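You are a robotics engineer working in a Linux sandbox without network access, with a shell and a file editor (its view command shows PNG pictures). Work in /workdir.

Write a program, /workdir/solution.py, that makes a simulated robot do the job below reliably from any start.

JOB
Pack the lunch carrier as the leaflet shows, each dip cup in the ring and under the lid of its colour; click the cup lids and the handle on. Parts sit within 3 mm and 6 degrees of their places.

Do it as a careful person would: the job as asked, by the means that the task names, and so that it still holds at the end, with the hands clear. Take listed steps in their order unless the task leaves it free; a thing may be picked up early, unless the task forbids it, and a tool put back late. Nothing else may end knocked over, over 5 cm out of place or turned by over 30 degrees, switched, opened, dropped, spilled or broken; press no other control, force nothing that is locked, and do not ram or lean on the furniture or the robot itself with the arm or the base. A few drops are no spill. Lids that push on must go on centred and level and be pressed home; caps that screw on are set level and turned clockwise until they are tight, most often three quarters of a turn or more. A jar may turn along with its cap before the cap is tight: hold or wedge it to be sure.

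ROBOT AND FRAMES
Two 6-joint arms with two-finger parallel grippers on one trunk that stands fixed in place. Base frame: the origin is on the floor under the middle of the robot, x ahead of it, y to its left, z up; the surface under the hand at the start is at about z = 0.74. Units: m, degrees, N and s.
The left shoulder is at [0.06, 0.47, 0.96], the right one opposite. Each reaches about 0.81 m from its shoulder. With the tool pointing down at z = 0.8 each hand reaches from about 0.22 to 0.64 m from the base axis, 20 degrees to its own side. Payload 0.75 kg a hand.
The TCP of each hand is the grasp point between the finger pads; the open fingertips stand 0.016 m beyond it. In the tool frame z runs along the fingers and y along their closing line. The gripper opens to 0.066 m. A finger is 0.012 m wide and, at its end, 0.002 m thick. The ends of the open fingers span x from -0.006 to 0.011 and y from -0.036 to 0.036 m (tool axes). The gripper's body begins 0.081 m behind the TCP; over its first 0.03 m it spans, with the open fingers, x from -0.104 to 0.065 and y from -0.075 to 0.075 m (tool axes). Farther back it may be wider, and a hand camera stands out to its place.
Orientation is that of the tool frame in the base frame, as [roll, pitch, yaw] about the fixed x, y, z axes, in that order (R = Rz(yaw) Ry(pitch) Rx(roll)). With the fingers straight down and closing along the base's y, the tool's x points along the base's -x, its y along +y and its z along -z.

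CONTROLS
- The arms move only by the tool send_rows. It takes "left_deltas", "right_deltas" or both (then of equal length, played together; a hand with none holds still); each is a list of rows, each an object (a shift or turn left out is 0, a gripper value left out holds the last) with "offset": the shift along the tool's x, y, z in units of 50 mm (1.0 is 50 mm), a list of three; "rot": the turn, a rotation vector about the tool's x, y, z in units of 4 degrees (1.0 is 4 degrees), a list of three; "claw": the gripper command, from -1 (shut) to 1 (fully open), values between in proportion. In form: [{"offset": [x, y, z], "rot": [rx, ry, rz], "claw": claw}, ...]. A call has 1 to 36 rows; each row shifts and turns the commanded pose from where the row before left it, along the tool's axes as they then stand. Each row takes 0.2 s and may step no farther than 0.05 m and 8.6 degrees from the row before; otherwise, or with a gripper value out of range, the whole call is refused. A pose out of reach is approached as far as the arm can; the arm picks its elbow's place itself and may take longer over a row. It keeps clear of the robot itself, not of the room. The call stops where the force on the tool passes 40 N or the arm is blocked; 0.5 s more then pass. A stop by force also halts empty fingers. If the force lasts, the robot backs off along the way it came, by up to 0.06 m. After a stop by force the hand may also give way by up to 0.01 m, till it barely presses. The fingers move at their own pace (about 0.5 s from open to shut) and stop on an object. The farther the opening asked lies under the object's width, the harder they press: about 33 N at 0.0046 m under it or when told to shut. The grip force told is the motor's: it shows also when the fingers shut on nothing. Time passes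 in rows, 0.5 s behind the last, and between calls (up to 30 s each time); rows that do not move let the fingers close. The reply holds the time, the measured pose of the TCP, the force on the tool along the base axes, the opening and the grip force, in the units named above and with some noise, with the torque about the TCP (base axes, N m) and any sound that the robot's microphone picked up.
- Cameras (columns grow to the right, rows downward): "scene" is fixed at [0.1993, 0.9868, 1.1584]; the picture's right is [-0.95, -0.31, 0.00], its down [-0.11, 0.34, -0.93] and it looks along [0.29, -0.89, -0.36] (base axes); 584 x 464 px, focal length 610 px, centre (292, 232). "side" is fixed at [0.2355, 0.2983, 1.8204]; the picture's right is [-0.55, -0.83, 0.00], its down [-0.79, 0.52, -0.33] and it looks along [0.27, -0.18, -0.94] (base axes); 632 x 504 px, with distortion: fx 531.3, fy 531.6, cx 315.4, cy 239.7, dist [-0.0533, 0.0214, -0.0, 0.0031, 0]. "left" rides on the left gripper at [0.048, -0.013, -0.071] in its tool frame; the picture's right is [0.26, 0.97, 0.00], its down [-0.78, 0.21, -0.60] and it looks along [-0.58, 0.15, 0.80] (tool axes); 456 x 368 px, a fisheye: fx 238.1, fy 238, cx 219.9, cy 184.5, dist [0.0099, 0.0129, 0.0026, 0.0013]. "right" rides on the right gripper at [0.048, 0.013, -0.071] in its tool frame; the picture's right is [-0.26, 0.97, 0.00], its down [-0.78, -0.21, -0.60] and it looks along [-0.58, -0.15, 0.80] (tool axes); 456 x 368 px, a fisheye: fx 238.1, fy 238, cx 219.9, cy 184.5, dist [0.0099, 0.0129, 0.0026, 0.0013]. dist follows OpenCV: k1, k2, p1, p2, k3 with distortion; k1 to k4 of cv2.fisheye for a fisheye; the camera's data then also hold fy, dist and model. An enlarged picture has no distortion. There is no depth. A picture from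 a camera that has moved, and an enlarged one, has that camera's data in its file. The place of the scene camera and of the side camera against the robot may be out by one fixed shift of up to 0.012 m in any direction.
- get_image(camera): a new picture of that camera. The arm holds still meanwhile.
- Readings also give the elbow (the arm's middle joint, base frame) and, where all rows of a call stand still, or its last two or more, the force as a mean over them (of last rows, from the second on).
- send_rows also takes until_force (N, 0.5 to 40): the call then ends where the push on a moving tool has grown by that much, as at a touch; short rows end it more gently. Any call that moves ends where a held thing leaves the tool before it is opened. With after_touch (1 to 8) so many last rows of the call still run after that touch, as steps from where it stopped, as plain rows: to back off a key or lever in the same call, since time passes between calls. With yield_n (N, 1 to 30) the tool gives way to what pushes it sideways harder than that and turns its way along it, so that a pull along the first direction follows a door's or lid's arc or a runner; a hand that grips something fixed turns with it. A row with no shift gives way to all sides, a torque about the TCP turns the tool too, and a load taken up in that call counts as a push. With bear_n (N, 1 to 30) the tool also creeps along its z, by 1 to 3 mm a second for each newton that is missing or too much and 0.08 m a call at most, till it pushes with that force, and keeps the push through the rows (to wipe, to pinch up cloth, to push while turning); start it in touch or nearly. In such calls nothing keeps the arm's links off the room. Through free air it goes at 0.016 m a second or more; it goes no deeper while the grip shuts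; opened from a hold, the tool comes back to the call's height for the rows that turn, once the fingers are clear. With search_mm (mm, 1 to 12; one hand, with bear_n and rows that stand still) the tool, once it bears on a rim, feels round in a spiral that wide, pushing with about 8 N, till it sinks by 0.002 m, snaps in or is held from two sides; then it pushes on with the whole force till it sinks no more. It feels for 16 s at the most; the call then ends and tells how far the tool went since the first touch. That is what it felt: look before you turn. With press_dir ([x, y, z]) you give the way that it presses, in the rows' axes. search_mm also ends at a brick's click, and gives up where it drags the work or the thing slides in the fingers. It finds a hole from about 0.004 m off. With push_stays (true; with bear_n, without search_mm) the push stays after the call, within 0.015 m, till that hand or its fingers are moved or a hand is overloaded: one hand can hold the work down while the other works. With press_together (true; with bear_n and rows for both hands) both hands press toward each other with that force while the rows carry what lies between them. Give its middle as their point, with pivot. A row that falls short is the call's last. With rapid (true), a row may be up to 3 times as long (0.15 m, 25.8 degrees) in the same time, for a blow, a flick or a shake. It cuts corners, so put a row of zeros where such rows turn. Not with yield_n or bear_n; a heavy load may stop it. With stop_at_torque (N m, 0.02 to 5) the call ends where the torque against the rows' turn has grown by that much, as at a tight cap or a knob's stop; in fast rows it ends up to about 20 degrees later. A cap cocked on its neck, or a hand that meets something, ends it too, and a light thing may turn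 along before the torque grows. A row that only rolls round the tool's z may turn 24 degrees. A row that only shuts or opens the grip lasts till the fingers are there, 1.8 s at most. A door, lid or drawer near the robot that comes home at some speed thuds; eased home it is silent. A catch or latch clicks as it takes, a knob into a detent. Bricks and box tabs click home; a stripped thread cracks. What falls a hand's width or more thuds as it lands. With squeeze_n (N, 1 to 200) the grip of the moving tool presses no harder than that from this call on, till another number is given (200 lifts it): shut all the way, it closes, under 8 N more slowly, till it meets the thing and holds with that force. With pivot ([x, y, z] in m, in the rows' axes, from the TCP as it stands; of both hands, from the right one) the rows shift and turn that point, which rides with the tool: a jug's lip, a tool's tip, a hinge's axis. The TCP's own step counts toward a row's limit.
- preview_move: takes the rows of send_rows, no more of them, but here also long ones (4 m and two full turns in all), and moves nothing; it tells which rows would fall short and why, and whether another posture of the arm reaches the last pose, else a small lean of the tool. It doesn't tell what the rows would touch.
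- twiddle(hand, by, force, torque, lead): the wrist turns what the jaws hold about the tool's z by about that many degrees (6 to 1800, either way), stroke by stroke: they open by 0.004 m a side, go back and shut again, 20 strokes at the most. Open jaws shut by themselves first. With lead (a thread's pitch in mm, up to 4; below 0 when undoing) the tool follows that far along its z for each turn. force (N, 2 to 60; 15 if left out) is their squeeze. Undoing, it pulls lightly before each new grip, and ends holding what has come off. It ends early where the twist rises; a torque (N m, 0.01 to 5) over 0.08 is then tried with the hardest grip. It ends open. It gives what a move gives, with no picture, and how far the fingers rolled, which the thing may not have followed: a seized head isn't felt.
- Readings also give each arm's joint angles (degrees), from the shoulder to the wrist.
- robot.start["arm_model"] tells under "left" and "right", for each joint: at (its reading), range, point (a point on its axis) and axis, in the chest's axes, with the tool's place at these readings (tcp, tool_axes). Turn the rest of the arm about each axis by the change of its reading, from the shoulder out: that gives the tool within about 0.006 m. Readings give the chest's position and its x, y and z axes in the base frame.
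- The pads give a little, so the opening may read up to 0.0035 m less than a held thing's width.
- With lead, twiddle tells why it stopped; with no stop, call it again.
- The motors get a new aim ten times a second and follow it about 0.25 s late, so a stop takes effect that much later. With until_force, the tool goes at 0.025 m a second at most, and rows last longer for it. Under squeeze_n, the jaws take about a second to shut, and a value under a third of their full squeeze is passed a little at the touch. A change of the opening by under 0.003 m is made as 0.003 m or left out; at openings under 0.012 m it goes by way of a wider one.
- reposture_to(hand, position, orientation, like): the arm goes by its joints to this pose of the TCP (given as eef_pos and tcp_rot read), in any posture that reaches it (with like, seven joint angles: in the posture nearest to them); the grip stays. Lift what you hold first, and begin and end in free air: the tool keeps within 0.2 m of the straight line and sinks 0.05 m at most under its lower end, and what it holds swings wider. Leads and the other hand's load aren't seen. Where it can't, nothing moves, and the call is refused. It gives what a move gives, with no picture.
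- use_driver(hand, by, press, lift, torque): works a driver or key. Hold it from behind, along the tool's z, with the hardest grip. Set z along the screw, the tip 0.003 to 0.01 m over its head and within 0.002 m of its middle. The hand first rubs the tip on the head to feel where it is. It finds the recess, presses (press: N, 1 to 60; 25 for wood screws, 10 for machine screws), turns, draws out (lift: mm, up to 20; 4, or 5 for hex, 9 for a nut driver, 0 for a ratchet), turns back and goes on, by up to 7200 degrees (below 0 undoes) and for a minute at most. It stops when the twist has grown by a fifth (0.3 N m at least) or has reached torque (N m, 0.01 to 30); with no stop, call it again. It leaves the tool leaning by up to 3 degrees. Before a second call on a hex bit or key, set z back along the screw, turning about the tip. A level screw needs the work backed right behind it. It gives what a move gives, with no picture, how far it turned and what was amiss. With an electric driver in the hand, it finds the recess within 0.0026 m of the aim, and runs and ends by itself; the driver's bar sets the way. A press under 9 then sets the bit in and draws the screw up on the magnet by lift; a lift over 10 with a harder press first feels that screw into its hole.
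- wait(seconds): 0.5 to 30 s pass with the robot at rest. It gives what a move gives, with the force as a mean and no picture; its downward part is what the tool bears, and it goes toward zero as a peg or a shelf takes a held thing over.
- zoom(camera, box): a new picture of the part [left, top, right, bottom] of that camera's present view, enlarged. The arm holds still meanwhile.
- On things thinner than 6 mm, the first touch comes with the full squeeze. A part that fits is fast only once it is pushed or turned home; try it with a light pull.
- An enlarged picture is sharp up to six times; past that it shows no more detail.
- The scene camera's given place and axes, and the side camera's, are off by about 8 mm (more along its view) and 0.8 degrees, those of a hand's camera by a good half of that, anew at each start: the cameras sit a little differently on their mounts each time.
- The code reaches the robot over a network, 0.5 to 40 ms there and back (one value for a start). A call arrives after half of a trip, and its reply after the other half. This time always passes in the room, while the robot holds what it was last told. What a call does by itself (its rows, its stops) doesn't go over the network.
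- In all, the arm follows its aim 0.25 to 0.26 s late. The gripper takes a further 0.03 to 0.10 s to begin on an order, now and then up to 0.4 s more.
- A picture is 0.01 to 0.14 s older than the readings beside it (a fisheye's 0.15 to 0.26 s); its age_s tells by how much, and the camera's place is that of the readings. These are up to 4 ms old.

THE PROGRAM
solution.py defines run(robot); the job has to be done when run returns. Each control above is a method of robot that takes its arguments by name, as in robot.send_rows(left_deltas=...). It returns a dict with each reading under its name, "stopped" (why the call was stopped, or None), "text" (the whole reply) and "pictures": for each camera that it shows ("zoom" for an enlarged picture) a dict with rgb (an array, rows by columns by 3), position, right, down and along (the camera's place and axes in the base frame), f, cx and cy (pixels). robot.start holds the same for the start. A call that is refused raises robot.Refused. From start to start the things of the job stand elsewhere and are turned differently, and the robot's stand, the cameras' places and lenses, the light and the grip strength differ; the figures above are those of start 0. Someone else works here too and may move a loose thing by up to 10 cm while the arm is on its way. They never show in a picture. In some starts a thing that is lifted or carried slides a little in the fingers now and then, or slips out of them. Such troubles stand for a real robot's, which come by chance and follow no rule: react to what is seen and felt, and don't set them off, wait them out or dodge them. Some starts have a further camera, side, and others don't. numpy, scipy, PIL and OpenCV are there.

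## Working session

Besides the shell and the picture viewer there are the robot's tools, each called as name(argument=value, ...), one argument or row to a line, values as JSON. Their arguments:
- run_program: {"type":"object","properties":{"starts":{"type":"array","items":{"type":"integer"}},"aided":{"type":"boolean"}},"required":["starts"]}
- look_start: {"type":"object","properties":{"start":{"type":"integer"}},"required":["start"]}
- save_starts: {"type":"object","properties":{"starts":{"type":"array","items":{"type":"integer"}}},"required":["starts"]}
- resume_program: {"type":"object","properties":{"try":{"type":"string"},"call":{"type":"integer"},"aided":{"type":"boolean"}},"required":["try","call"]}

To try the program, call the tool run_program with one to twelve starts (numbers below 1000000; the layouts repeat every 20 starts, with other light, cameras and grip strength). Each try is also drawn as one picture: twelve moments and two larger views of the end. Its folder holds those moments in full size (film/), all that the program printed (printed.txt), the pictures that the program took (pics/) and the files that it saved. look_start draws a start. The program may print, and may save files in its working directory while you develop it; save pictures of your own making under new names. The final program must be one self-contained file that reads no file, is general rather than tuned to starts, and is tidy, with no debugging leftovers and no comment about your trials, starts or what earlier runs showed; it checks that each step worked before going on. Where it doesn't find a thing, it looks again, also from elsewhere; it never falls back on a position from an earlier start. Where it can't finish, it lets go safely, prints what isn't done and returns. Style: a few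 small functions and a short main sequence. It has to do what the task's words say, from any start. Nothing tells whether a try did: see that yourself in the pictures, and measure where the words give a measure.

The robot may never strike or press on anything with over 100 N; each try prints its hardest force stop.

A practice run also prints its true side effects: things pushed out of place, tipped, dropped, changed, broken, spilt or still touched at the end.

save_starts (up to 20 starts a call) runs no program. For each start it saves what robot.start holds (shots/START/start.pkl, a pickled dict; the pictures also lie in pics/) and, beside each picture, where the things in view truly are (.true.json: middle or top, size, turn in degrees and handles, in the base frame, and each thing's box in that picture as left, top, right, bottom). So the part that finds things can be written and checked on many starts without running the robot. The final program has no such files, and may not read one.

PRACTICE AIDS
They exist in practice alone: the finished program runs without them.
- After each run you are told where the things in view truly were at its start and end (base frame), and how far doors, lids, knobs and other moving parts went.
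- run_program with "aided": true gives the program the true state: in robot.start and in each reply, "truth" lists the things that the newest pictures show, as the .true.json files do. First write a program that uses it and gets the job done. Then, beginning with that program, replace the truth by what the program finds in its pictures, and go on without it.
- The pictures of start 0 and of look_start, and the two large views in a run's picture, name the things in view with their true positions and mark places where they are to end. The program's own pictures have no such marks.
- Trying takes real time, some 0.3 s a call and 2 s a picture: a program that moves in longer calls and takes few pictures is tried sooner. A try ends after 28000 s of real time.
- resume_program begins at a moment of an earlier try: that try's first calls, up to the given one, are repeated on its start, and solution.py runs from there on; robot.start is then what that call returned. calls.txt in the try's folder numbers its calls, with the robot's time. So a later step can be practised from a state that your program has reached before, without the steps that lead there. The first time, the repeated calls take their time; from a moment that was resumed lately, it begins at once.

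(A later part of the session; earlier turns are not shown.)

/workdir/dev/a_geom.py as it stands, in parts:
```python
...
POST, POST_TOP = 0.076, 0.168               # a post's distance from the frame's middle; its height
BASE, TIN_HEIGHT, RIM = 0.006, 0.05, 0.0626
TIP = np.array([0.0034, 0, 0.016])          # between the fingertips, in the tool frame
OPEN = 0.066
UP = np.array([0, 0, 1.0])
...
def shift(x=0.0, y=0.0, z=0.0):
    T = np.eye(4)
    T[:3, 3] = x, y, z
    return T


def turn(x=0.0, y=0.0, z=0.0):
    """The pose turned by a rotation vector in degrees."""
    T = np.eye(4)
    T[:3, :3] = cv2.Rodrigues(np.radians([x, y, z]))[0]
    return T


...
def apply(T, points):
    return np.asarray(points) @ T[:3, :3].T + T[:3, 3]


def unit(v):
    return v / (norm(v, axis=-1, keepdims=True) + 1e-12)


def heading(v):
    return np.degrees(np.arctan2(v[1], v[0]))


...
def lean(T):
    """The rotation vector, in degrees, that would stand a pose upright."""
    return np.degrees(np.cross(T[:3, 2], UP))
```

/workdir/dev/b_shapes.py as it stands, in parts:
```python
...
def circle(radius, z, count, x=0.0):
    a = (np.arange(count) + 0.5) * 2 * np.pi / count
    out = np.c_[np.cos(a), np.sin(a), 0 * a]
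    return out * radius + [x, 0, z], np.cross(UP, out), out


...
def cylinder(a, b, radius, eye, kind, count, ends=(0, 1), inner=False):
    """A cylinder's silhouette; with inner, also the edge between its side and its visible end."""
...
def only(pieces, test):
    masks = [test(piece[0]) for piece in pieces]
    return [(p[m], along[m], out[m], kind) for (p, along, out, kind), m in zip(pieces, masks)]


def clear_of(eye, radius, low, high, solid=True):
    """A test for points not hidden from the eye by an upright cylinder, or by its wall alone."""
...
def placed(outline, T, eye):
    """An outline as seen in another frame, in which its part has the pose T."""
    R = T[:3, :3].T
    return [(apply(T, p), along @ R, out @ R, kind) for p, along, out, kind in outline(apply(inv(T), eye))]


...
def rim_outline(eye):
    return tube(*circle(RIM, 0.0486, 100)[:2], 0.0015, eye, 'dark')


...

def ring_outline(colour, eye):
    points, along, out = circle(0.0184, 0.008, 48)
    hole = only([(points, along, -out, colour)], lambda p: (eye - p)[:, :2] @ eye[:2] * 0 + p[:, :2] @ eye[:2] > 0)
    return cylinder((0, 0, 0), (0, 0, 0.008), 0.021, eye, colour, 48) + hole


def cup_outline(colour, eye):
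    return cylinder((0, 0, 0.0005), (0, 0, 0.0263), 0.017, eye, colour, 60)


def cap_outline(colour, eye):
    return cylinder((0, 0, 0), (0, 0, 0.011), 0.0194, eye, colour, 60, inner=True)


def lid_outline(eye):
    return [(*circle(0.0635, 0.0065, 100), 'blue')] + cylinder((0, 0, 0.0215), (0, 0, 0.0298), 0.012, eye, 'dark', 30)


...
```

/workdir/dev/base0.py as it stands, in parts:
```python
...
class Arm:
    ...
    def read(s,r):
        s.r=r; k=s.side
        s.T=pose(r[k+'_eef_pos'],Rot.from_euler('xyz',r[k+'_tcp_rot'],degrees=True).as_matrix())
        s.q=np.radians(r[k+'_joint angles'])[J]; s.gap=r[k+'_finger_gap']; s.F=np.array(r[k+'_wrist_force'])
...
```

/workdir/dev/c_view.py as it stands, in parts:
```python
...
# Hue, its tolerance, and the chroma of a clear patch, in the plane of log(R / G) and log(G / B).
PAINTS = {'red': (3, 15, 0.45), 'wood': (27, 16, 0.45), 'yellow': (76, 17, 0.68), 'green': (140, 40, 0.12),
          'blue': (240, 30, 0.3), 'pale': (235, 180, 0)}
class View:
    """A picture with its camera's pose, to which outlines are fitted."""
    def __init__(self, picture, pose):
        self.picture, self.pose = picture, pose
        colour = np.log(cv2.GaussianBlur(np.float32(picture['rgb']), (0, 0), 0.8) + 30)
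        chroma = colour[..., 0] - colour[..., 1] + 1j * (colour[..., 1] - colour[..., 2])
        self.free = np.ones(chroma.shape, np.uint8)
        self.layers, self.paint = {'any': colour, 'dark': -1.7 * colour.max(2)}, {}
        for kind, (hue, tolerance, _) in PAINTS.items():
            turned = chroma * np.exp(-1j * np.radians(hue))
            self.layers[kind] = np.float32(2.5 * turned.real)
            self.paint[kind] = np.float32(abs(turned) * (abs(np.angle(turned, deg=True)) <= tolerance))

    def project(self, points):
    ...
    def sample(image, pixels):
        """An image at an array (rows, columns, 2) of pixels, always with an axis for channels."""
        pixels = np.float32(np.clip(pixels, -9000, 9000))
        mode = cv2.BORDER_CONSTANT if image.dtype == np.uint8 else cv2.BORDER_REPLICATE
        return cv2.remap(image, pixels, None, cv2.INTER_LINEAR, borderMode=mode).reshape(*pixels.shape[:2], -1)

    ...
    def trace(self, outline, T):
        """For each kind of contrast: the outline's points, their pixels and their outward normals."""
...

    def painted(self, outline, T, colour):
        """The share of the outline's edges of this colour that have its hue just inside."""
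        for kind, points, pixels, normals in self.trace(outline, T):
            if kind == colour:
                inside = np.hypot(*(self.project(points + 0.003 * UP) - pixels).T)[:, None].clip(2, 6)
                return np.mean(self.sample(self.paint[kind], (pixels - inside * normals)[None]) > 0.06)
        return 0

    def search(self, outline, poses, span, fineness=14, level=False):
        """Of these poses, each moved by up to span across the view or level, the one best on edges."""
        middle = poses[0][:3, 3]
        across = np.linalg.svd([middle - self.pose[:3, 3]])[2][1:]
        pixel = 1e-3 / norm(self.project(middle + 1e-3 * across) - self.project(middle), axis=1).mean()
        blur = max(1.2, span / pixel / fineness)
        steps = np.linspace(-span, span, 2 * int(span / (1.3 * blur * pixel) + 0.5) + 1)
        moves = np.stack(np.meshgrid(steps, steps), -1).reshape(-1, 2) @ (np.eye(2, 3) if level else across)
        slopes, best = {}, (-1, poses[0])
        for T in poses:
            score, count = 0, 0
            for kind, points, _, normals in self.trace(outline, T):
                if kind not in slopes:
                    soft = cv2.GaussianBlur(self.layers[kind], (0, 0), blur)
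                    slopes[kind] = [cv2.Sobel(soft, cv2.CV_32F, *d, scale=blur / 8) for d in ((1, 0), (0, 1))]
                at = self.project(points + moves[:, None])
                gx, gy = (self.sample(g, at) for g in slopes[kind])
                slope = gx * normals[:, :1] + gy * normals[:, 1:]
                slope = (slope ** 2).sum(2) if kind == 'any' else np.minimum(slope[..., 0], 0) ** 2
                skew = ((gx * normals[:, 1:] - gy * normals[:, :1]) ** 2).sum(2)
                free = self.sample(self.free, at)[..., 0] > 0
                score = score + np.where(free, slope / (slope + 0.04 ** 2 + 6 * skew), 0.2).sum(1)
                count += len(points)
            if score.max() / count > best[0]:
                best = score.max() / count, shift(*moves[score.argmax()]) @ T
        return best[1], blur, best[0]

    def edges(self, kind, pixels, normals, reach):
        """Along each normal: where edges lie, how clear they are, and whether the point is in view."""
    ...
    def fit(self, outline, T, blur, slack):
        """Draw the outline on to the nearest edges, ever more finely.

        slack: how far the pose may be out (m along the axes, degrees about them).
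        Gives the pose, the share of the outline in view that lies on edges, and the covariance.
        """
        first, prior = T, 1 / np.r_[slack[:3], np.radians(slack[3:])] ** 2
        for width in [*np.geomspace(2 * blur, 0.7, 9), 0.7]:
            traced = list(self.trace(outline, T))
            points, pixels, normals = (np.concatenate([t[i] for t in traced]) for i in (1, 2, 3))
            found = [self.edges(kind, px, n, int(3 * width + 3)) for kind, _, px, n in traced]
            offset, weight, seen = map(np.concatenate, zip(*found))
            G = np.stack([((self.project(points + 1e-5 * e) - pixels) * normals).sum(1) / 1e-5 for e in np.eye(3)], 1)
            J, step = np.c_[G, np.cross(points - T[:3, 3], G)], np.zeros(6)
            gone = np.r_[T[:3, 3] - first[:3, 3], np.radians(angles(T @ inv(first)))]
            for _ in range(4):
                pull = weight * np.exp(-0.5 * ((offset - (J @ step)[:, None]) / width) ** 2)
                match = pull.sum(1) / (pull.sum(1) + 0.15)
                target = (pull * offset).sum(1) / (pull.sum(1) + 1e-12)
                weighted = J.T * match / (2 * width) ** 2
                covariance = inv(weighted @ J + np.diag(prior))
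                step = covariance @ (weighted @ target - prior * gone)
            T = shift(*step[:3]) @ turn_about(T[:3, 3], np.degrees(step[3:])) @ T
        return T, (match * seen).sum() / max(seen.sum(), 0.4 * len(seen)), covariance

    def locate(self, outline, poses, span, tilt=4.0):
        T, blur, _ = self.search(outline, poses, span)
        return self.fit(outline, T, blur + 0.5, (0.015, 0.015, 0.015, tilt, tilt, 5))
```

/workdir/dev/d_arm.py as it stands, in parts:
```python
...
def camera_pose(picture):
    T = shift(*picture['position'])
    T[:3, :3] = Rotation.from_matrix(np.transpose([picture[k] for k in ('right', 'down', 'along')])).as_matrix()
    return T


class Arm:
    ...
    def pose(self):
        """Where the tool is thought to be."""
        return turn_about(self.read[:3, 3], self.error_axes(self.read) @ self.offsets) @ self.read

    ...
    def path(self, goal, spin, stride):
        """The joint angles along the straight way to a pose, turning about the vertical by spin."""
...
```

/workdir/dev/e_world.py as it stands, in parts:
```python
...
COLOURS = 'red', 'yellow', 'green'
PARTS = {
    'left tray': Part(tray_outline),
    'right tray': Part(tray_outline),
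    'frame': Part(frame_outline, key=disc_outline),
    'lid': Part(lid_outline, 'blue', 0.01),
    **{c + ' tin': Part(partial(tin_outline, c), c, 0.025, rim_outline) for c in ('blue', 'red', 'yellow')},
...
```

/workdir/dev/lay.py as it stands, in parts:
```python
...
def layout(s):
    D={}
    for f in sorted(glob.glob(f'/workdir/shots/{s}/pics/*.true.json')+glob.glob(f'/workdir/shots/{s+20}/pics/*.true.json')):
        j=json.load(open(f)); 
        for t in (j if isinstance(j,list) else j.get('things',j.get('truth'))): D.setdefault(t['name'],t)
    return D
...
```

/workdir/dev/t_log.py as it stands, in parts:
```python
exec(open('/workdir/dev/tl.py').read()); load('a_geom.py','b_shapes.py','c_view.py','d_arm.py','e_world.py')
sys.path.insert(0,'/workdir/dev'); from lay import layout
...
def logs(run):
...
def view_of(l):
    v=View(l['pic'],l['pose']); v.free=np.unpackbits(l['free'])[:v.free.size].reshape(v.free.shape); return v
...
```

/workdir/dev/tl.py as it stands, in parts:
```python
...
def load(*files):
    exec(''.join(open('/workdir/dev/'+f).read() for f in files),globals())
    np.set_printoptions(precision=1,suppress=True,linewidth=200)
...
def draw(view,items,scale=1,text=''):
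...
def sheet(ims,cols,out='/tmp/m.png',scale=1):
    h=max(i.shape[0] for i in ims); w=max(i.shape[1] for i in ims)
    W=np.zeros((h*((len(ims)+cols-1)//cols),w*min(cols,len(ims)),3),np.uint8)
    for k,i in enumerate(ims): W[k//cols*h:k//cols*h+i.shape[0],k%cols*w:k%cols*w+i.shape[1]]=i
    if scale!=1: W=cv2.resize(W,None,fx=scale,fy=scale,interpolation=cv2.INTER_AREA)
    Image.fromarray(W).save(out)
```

```bash
cd /workdir; cat > dev/t_cal.py <<'E'
exec(open('/workdir/dev/tl.py').read()); load('a_geom.py','b_shapes.py','c_view.py','d_arm.py','e_world.py')
np.set_printoptions(precision=2)
def calib(items,make,p0,slack=(.02,.02,.02,8,8,3),free=None,rounds=6):
    """items: [view,T,args]; joint Gauss-Newton on dims p (mm)"""
    p=np.array(p0,float); free=list(range(len(p))) if free is None else free
    for it in range(rounds):
        H=np.eye(len(free))*.05; g=np.zeros(len(free)); Q=[]
        for item in items:
            v,T,args=item; o=make(p*1e-3,*args)
            T,q,_=v.fit(o,T,3 if it==0 else 1.5,slack); item[1]=T; Q.append(q)
            tr=list(v.trace(o,T)); pts,px,n=(np.concatenate([t[i] for t in tr]) for i in(1,2,3))
            w=2.0 if it<2 else 1.0
            off,wt,seen=map(np.concatenate,zip(*[v.edges(k,a,b,9) for k,_,a,b in tr]))
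            pull=wt*np.exp(-.5*(off/w)**2); m=pull.sum(1)/(pull.sum(1)+.15); tg=(pull*off).sum(1)/(pull.sum(1)+1e-12)
            G=np.stack([((v.project(pts+1e-5*e)-px)*n).sum(1)/1e-5 for e in np.eye(3)],1); J=np.c_[G,np.cross(pts-T[:3,3],G)]
            D=[]
            for k in free:
                pp=p.copy(); pp[k]+=1e-4; t2=list(v.trace(make(pp*1e-3,*args),T)); px2=np.concatenate([t[2] for t in t2])
                D.append(((px2-px)*n).sum(1)/1e-4 if len(px2)==len(px) else 0*tg)
            D=np.array(D).T; A=inv((J.T*m)@J+np.diag(1/np.r_[slack[:3],np.radians(slack[3:])]**2)); P=lambda X:X-J@(A@((J.T*m)@X))
            H+=(D.T*m)@P(D); g+=(D.T*m)@P(tg)
        p[free]+=np.linalg.solve(H,g)
    print(p,'+-',np.sqrt(np.diag(inv(H))),'Q',np.array(Q)); return p
E
cat > /tmp/f.py <<'E'
exec(open('/workdir/dev/t_cal.py').read())
D=pickle.load(open('runs/006_start3/data.pkl','rb')); D=D['pics'] if isinstance(D,dict) else D
sys.path.insert(0,'/workdir/dev'); from lay import layout
tr=layout(3); ims=[]
def start(i,o,span=.02):
    v=View(D[i]['pic'],camera_pose(D[i]['pic'])); t=tr[D[i]['tag'].rstrip('025')]
    T,q,_=v.locate(o,[shift(*t['centre'][:2],t['foot_top_z'][0])@turn(z=t['yaw'])],span); return v,T
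def cap(p,c): return lambda eye: cylinder((0,0,0),(0,0,p[1]),p[0],eye,c,60,ends=(1,),inner=True)[-2:]+cylinder((0,0,0),(0,0,p[1]),p[2],eye,c,60,ends=(0,))
it=[[*start(i,partial(cap_outline,c)),(c,)] for i,c in((12,'green'),(13,'green'),(24,'red'),(25,'red'))]
p=calib(it,cap,[18.8,11,19.4],free=[1,2]); ims+=[draw(v,[(cap(p*1e-3,*a),T,(0,255,255))],1) for v,T,a in it]
print([np.r_[T[2,3]*1e3,lean(T)[:2]] for v,T,a in it])
def cup(p,c): return lambda eye: cylinder((0,0,0.0005),(0,0,p[1]),p[0],eye,c,60)
it=[[*start(i,partial(cup_outline,c)),(c,)] for i,c in((20,'green'),(21,'green'),(22,'yellow'),(23,'yellow'))]
p=calib(it,cup,[16.85,26.3],free=[1]); ims+=[draw(v,[(cup(p*1e-3,*a),T,(0,255,255))],1) for v,T,a in it]
print([np.r_[T[2,3]*1e3,lean(T)[:2]] for v,T,a in it])
def ring(c,p,eye):
    pts,al,out=circle(p[1],p[2],48); far=pts[:,:2]@eye[:2]<0
    hole=pts-np.outer(far,UP)*p[2]
    return cylinder((0,0,0),(0,0,p[2]),p[0],eye,c,48)+[(hole,al,-out,c)]
it=[]
for i in(8,9):
    v,T=start(i,partial(tin_outline,'yellow'),.025); 
    rel={}
    for c in COLOURS:
        o=partial(ring,c,np.array([20.5,18.5,6])*1e-3)
        R,b,sc=v.search(o,[T@turn(z=a)@shift(.034,0,.002) for a in range(0,360,5)],.002)
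        R,q,_=v.fit(o,R,b,(.003,.003,.003,.5,.5,1)); l=(inv(T)@R)[:3,3]; print(c,l*1e3,norm(l[:2])*1e3,heading(l),q); rel[c]=heading(l)
    it.append([v,T,(rel,)])
def rings(p,rel): return lambda eye: rim_outline(eye)+only([x for c in COLOURS for x in placed(partial(ring,c,p),turn(z=rel[c])@shift(p[3],0,p[4]),eye)],clear_of(eye,.064,0,.05,False))
p=calib(it,rings,[20.5,18.5,6,34,2]); ims+=[draw(v,[(rings(p*1e-3,*a),T,(0,255,255))],2)[200:656,200:656] for v,T,a in it]
sheet(ims,4)
E
python /tmp/f.py
```

```text
[18.8  10.2  19.71] +- [0.07 0.04] Q [0.57 0.73 0.58 0.76]
[array([738.49,   1.5 ,   2.89]), array([745.21,   1.83,   3.05]), array([748.24,   2.98,  -0.73]), array([749.2 ,   3.09,  -0.75])]
[16.85 25.53] +- [0.13] Q [0.86 0.83 0.85 0.79]
[array([749.15,   3.33,   0.21]), array([749.81,   3.58,   0.82]), array([749.33,   2.78,  -0.64]), array([750.49,   2.57,  -1.4 ])]
red [-28.77 -18.79   5.46] 34.362050021349226 -146.8429404723147 0.816120982688124
yellow [ 1.32 33.62  4.93] 33.64272656069153 87.74684285850229 0.7909436933422532
green [ 1.48 33.53  4.07] 33.566272072962086 87.47050298686902 0.7347792085799065
red [-27.42 -19.79   5.47] 33.815222553171004 -144.17145047078557 0.5497523570413503
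yellow [ 2.61 33.02  5.87] 33.126494997072335 85.48293764580659 0.5331291791996863
green [ 3.15 32.55  5.24] 32.6977435468751 84.47815347525109 0.4853015402955066
[20.56 18.55  5.9  33.68  5.73] +- [0.06 0.06 0.23 0.06 0.2 ] Q [0.77 0.7 ]
```

View /tmp/m.png

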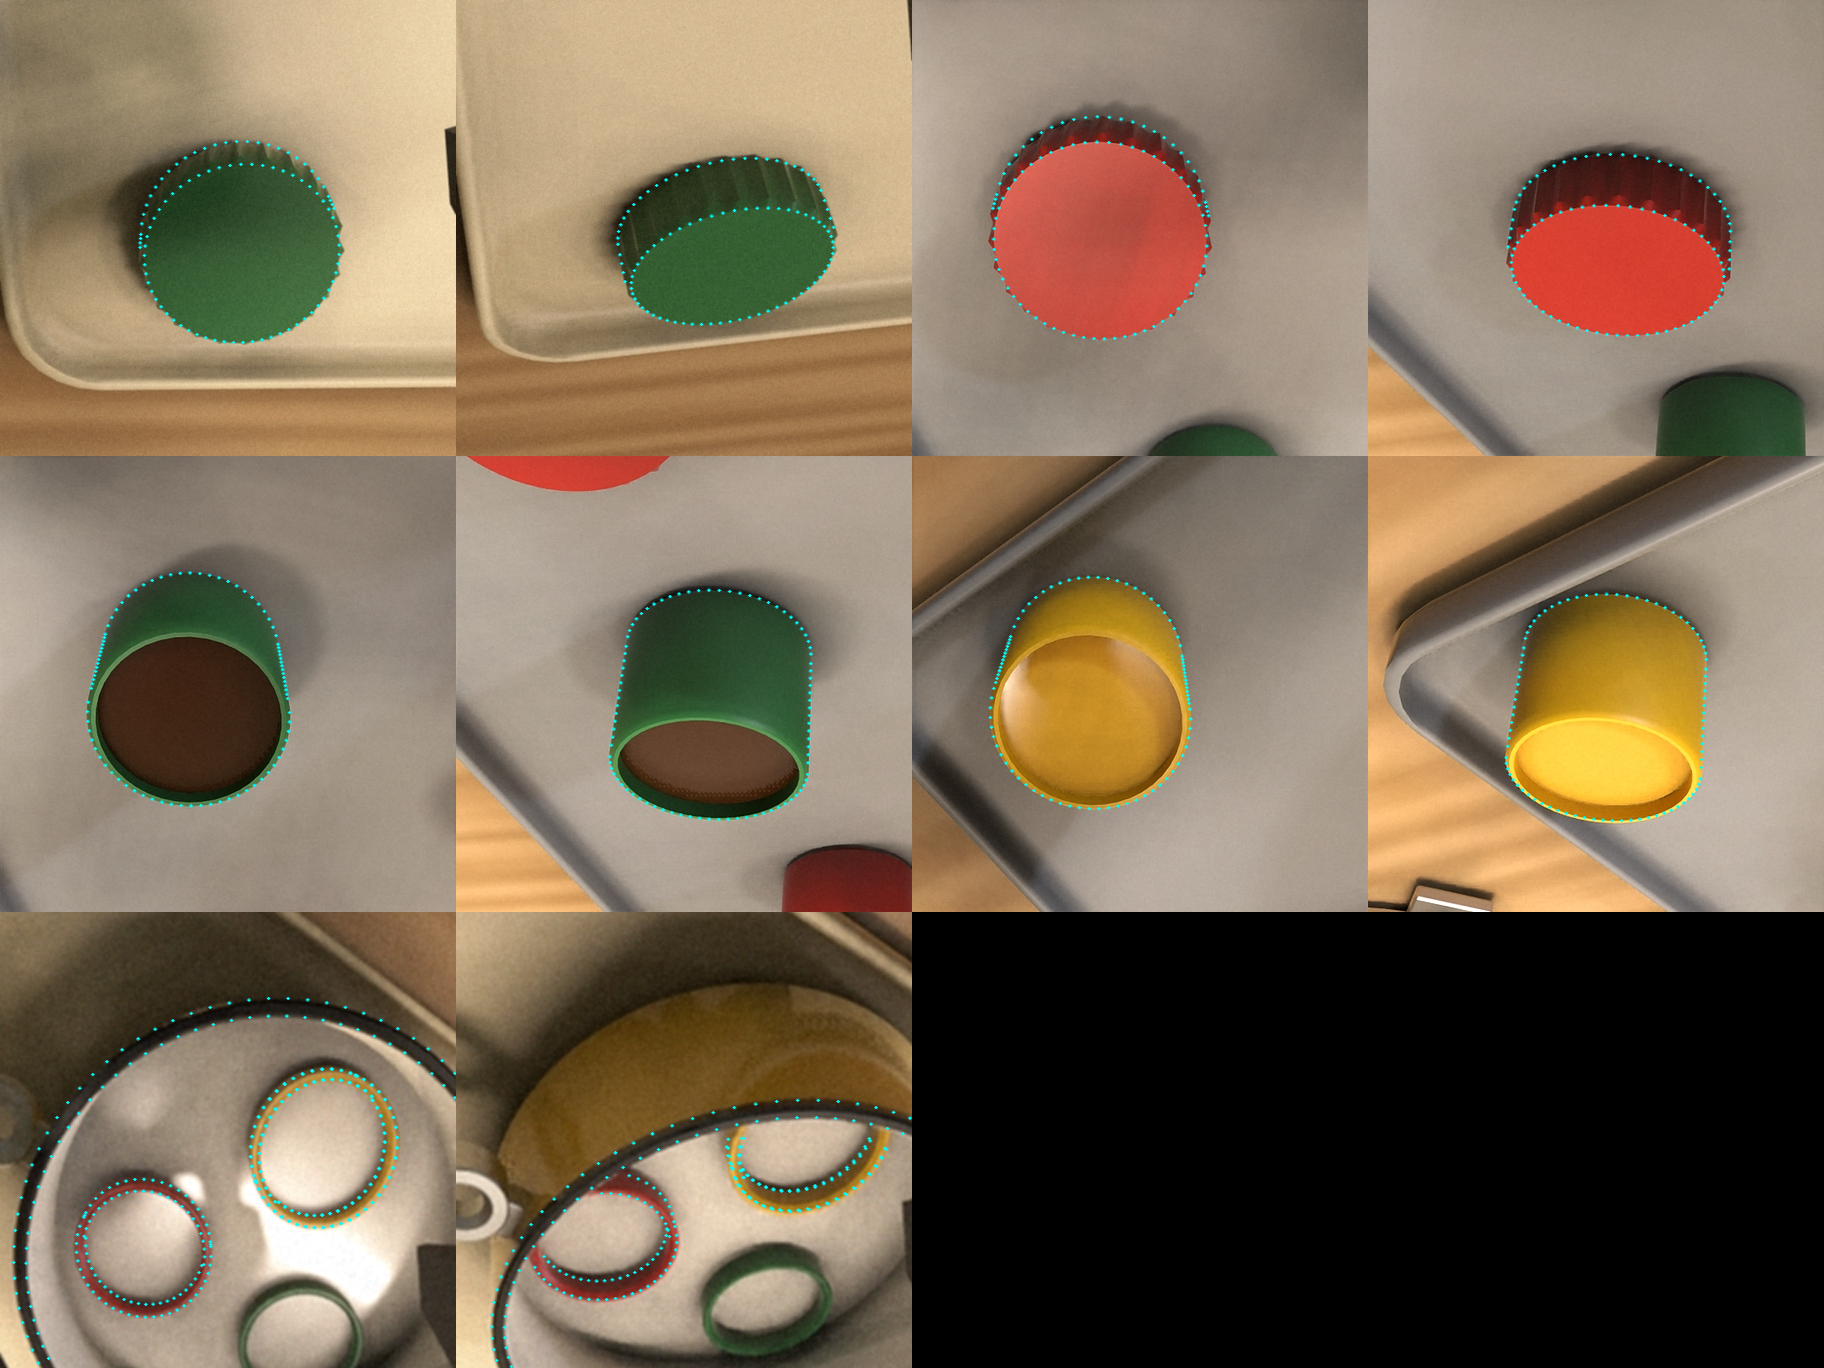

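```bash
cd /workdir
python - <<'E'
s=open('dev/b_shapes.py').read()
a=s.index("def ring_outline"); b=s.index("def lid_outline")
s=s[:a]+'''def ring_outline(colour, eye):
    points, along, out = circle(0.01855, RING, 48)
    hole = points - np.outer(out @ eye < 0, RING * UP)
    return cylinder((0, 0, 0), (0, 0, RING), 0.02055, eye, colour, 48) + [(hole, along, -out, colour)]


def cup_outline(colour, eye):
    return cylinder((0, 0, 0.0008), (0, 0, 0.026), 0.01685, eye, colour, 60)


def cap_outline(colour, eye):
    top = cylinder((0, 0, 0), (0, 0, 0.0105), 0.0188, eye, colour, 60, ends=(1,), inner=True)[-2:]
    return top + cylinder((0, 0, 0.0003), (0, 0, 0.009), 0.0197, eye, colour, 60, ends=(0,))


'''+s[b:]
open('dev/b_shapes.py','w').write(s)
s=open('dev/a_geom.py').read()
s=s.replace("BASE, TIN_HEIGHT, RIM = 0.006, 0.05, 0.0626\n","BASE, TIN_HEIGHT, RIM = 0.006, 0.05, 0.0626\nTIN_FLOOR, RING = 0.0057, 0.0059\n")
open('dev/a_geom.py','w').write(s)
s=open('dev/c_view.py').read()
s=s.replace("""            self.layers[kind] = np.float32(2.5 * turned.real)
""","""            pure = np.minimum(turned.real, np.maximum(0, turned.real - 0.7 * abs(turned.imag)))
            self.layers[kind] = np.float32(2.5 * pure)
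""")
s=s.replace("'wood': (27, 16, 0.45)","'wood': (24, 20, 0.45)")
a=s.index("    def painted("); b=s.index("    def search(")
s=s[:a]+'''    def painted(self, points, colour):
        """The share of these points at which the picture has the hue of a paint."""
        return np.mean(self.sample(self.paint[colour] * self.free, self.project(points)[None]) > 0.08)

'''+s[b:]
open('dev/c_view.py','w').write(s)
E
cat > /tmp/f.py <<'E'
__name__='x'; exec(open('/workdir/dev/t_log.py').read())
def wall(v,T):
    pts,_,o=circle(.0636,.025,60); e=apply(inv(T),v.pose[:3,3]); f=(unit(e-pts)*o).sum(1)
    return apply(T,pts[np.argsort(-f)[:12]]),np.sort(f)[-12]
L=[l for l in logs('009') if l['s'] in eval(sys.argv[1]) and 'tray' not in l['name']]
for l in L:
    v=view_of(l); p=PARTS[l['name']]
    T,l['q'],cov=v.locate(p.outline,[l['guess']],.006); l['dz']=(T[2,3]-l['guess'][2,3])*1e3; l['paint']=1
    if 'tin' in l['name']: w,f=wall(v,T); l['paint']=v.painted(w,p.colour)
for n in list(PARTS)[2:]:
    for s in dict.fromkeys(l['s'] for l in L):
        c=[l for l in L if l['s']==s and l['name']==n]
        t=[l for l in c if norm(l['e'])<30 and l['shown']>.6]; f=[l for l in c if norm(l['e'])>=30 and l['shown']>.6 and l['q']>.45 and l['paint']>.2 and abs(l['dz'])<20]
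        print(f'{n:10s} {s:2d}',*['%d/%d/%+d'%(l['q']*100,l['paint']*100,l['dz']) for l in t[:7]],'  FALSE' if f else '',*['#%d:%d/%d/%+d/e%d'%(l['i'],l['q']*100,l['paint']*100,l['dz'],norm(l['e'])) for l in f[:4]])
E
export OMP_NUM_THREADS=1; (python /tmp/f.py 13,14 > /tmp/a.txt & python /tmp/f.py 2,18 > /tmp/b.txt; wait); cat /tmp/a.txt /tmp/b.txt | sort -s -k1,2
```

```text
blue tin   13 74/75/+1 69/83/+1 75/75/+0 72/83/+0 77/75/+0 
blue tin   14 75/75/-1 72/100/+1 74/75/-2 72/0/+0 72/91/-1 
blue tin   18 73/8/-1 69/41/-1 76/75/-1 66/75/+0 73/75/+0 74/83/+2 
blue tin    2 55/100/-1 72/100/+0 71/100/+0 60/100/-2 75/33/+0 72/0/+1 76/100/-1 
frame       2 80/100/-1 76/100/+0 78/100/+0 73/100/+0 78/100/+2 75/100/+0 74/100/+2 
frame      13 74/100/+0 77/100/+0 77/100/+1 75/100/+1 78/100/+0 77/100/+0 
frame      14 76/100/-7 77/100/-1 59/100/+2 52/100/-14 76/100/+0 76/100/+0 75/100/+3 
frame      18 54/100/+5 79/100/-1 76/100/+1 81/100/+2 39/100/+3 76/100/+3 
green cap  13 58/100/-10 57/100/-22 48/100/-5 49/100/-4 65/100/-14 
green cap  14 66/100/-14 61/100/-12 64/100/-9 49/100/-8 48/100/-3 65/100/-9 65/100/-11   FALSE #77:50/100/-7/e572
green cap  18 65/100/-11 53/100/-8 44/100/-3 65/100/-7 53/100/-3   FALSE #117:58/100/+12/e241
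green cap   2 69/100/-10 57/100/-9 48/100/-5 66/100/-12 70/100/-14 69/100/-13   FALSE #62:56/100/+0/e256 #109:53/100/-4/e254
green cup  13 60/100/-8 62/100/-9 63/100/-14 61/100/-14 62/100/-20 61/100/-15   FALSE #168:45/100/-8/e893
green cup  14 84/100/-3 83/100/-1 84/100/-6 82/100/-4 80/100/-3 83/100/-4 84/100/-5 
green cup  18 85/100/-3 85/100/-4 83/100/-4 81/100/-3 84/100/-1 68/100/-5 81/100/-7 
green cup   2 85/100/-4 85/100/+0 85/100/-2 85/100/-2 71/100/-7 84/100/-9   FALSE #161:59/100/-1/e951
handle      2 63/100/+2 60/100/+4 54/100/-1 48/100/+40 56/100/+4 57/100/+0 37/100/+31 
handle     13 59/100/-2 56/100/-5 61/100/+4 29/100/-40 
handle     14 61/100/+0 54/100/-1 
handle     18 66/100/+2 41/100/+36 40/100/+42 40/100/+39 56/100/+0 36/100/+35 
lid         2 67/100/+1 73/100/+0 72/100/+0 74/100/+0 75/100/+0 69/100/-3 63/100/+1 
lid        13 66/100/+1 74/100/+0 73/100/-9 74/100/+0 77/100/+1 73/100/+0 69/100/+0 
lid        14 64/100/-2 74/100/+0 73/100/+0 72/100/+1 78/100/+0 70/100/+0 71/100/+2 
lid        18 63/100/-1 73/100/+0 78/100/+0 74/100/+1 78/100/+3 80/100/+3 75/100/+3 
red cap    13 66/100/-3 50/100/-2 76/100/-4 68/100/-4 67/100/-4 69/100/-3 80/100/-16 
red cap    14 64/100/-5 55/100/-4 75/100/-7 67/100/-3 70/100/-6 72/100/-6 77/100/-5   FALSE #169:64/100/-4/e423
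red cap    18 55/100/-2 34/100/+7 65/100/-5 75/100/-5 56/100/-8 77/100/-7 78/100/-6 
red cap     2 70/100/-6 51/100/-4 39/100/+5 76/100/-7 73/100/-3 64/100/-4 75/100/-8 
red cup    13 78/100/+0 81/100/+2 81/100/+2 63/100/-3 79/100/-4 77/100/+0 23/100/-18 
red cup    14 83/100/-3 83/100/-1 84/100/+0 84/100/-1 79/100/-3 
red cup    18 81/100/-3 82/100/+0 85/100/+0 83/100/-4 83/100/-2 85/100/+0 84/100/-3 
red cup     2 73/100/-12 82/100/-9 85/100/-4 56/100/-8 75/100/-5   FALSE #133:49/100/-19/e251
red tin    13 65/100/+0 67/91/+0 69/100/+0 69/91/+0 70/83/+0 
red tin    14 66/100/+0 69/100/+0 68/75/-1 70/91/+0 55/100/-2 
red tin    18 67/100/-1 71/75/-1 73/0/+0 67/83/+0 68/75/-1 
red tin     2 66/100/+0 72/100/+0 69/100/+0 55/100/+0 
yellow cap 13 73/100/-7 71/100/-6 68/100/-14 58/100/-6 48/100/+0 66/100/-3 78/100/-7   FALSE #154:67/100/-1/e79
yellow cap 14 72/100/-8 71/100/-10 70/100/-5 59/100/-4 50/100/-4 69/100/-3 58/100/+0 
yellow cap 18 72/100/-8 65/100/-7 72/100/-6 62/100/-4 
yellow cap  2 75/100/-5 75/100/-4 61/100/-5 55/100/-4 64/100/-6 75/100/-8 
yellow cup 13 83/100/+1 77/100/-4 81/100/-2 76/100/-2 84/100/-24 83/100/-7 
yellow cup 14 82/100/-2 79/100/-7 84/100/-2 77/100/-5 83/100/-14 82/100/-5 
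yellow cup 18 85/100/-3 81/100/-4 81/100/-12 75/100/+0 
yellow cup  2 84/100/-1 84/100/+0 78/100/-4 84/100/+0 83/100/-1 83/100/-7 84/100/-7   FALSE #147:46/100/+19/e612
yellow tin 13 75/91/-1 74/91/+0 74/83/-4 72/75/+5 74/100/-2 
yellow tin 14 74/83/-1 76/91/-2 74/100/+0 73/0/+1 73/100/+0 73/75/+0 70/100/+1 
yellow tin 18 76/75/-1 74/100/+0 66/100/+0 72/100/+0 71/91/+1 
yellow tin  2 76/100/-1 76/83/+0 73/100/+0 75/8/+0 70/91/-1 55/100/+0 66/91/+0 
```

```bash
cd /workdir; python - <<'E'
s=open('dev/c_view.py').read()
s=s.replace("""            pure = np.minimum(turned.real, np.maximum(0, turned.real - 0.7 * abs(turned.imag)))
            self.layers[kind] = np.float32(2.5 * pure)
""","""            self.layers[kind] = np.float32(2.5 * turned.real)
""")
s=s.replace("""        middle = poses[0][:3, 3]
        across = np.linalg.svd([middle - self.pose[:3, 3]])[2][1:]
        pixel = 1e-3 / norm(self.project(middle + 1e-3 * across) - self.project(middle), axis=1).mean()
""","""        across, pixel = self.across(poses[0][:3, 3])
""")
s=s.replace('''    def search(''','''    def across(self, point):
        """Two directions across the view at a point, and the size of a pixel there."""
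        ways = np.linalg.svd([point - self.pose[:3, 3]])[2][1:]
        return ways, 1e-3 / norm(self.project(point + 1e-3 * ways) - self.project(point), axis=1).mean()

    def search(''')
s=s.replace("""        for width in [*np.geomspace(2 * blur, 0.7, 9), 0.7]:""","""        finest = max(0.7, 0.00025 / self.across(T[:3, 3])[1])
        for width in [*np.geomspace(max(2 * blur, finest), finest, 9), finest]:""")
open('dev/c_view.py','w').write(s)
E
export OMP_NUM_THREADS=1; (python /tmp/f.py 13,14 > /tmp/a.txt & python /tmp/f.py 2,18 > /tmp/b.txt; wait); cat /tmp/a.txt /tmp/b.txt | sort -s -k1,2 | grep -E "cap|cup"
```

```text
green cap  13 68/100/-6 72/100/-16 70/100/-6 68/100/-3 73/100/-8 
green cap  14 72/100/-9 67/100/-8 71/100/-5 68/100/-5 68/100/-3 74/100/-5 71/100/-6   FALSE #77:59/100/-8/e572
green cap  18 73/100/-8 65/100/-5 56/100/-2 74/100/-4 71/100/-2   FALSE #117:71/100/+17/e241
green cap   2 73/100/-6 66/100/-6 67/100/-6 71/100/-9 76/100/-8 73/100/-9   FALSE #62:68/100/+6/e256 #109:64/100/+3/e254
green cup  13 81/100/-5 85/100/-4 84/100/-8 83/100/-8 73/100/-16 76/100/-13   FALSE #168:52/100/-4/e893
green cup  14 85/100/-2 84/100/-1 85/100/-5 85/100/-3 84/100/-2 85/100/-3 85/100/-4 
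green cup  18 85/100/-2 85/100/-4 85/100/-3 84/100/-2 84/100/-1 69/100/-5 83/100/-7   FALSE #139:52/100/+17/e553 #163:46/100/+10/e555
green cup   2 85/100/-3 85/100/+0 85/100/-1 85/100/-1 72/100/-6 84/100/-9   FALSE #148:56/100/+13/e601 #161:67/100/+1/e951
red cap    13 72/100/-3 59/100/-2 77/100/-4 75/100/-4 73/100/-4 73/100/-3 79/100/-16 
red cap    14 71/100/-6 63/100/-4 76/100/-7 74/100/-3 76/100/-6 75/100/-6 77/100/-6   FALSE #36:54/100/-19/e209 #169:64/100/-4/e423
red cap    18 64/100/-2 57/100/+0 71/100/-5 77/100/-5 63/100/-6 77/100/-7 79/100/-6 
red cap     2 74/100/-6 60/100/-2 45/100/+7 78/100/-8 76/100/-3 70/100/-4 75/100/-8 
red cup    13 80/100/+0 83/100/+2 83/100/+2 63/100/-2 82/100/-4 76/100/-1 27/100/-13 
red cup    14 84/100/-3 85/100/-1 85/100/+0 85/100/-1 80/100/-3 
red cup    18 84/100/-4 83/100/+0 86/100/+0 85/100/-4 85/100/-2 86/100/-1 84/100/-3 
red cup     2 73/100/-11 83/100/-8 85/100/-3 55/100/-7 76/100/-5   FALSE #133:49/100/-19/e251
yellow cap 13 74/100/-6 74/100/-6 71/100/-13 67/100/-5 63/100/+0 72/100/-3 79/100/-6   FALSE #154:68/100/-10/e79
yellow cap 14 76/100/-7 74/100/-9 74/100/-4 69/100/-4 62/100/+0 73/100/-3 63/100/+0 
yellow cap 18 77/100/-9 73/100/-7 76/100/-6 74/100/-4 
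yellow cap  2 77/100/-5 78/100/-4 69/100/-5 64/100/-4 66/100/-6 76/100/-7 
yellow cup 13 85/100/+2 77/100/-1 83/100/-1 83/100/-1 85/100/-22 83/100/-7 
yellow cup 14 85/100/-1 81/100/-6 85/100/-1 82/100/-4 84/100/-13 83/100/-4 
yellow cup 18 85/100/-2 83/100/-4 83/100/-11 79/100/+0   FALSE #138:48/100/+5/e678 #162:53/100/+2/e683
yellow cup  2 86/100/+0 86/100/+0 80/100/-4 86/100/+0 85/100/+0 83/100/-6 84/100/-6   FALSE #134:45/100/+17/e601
```

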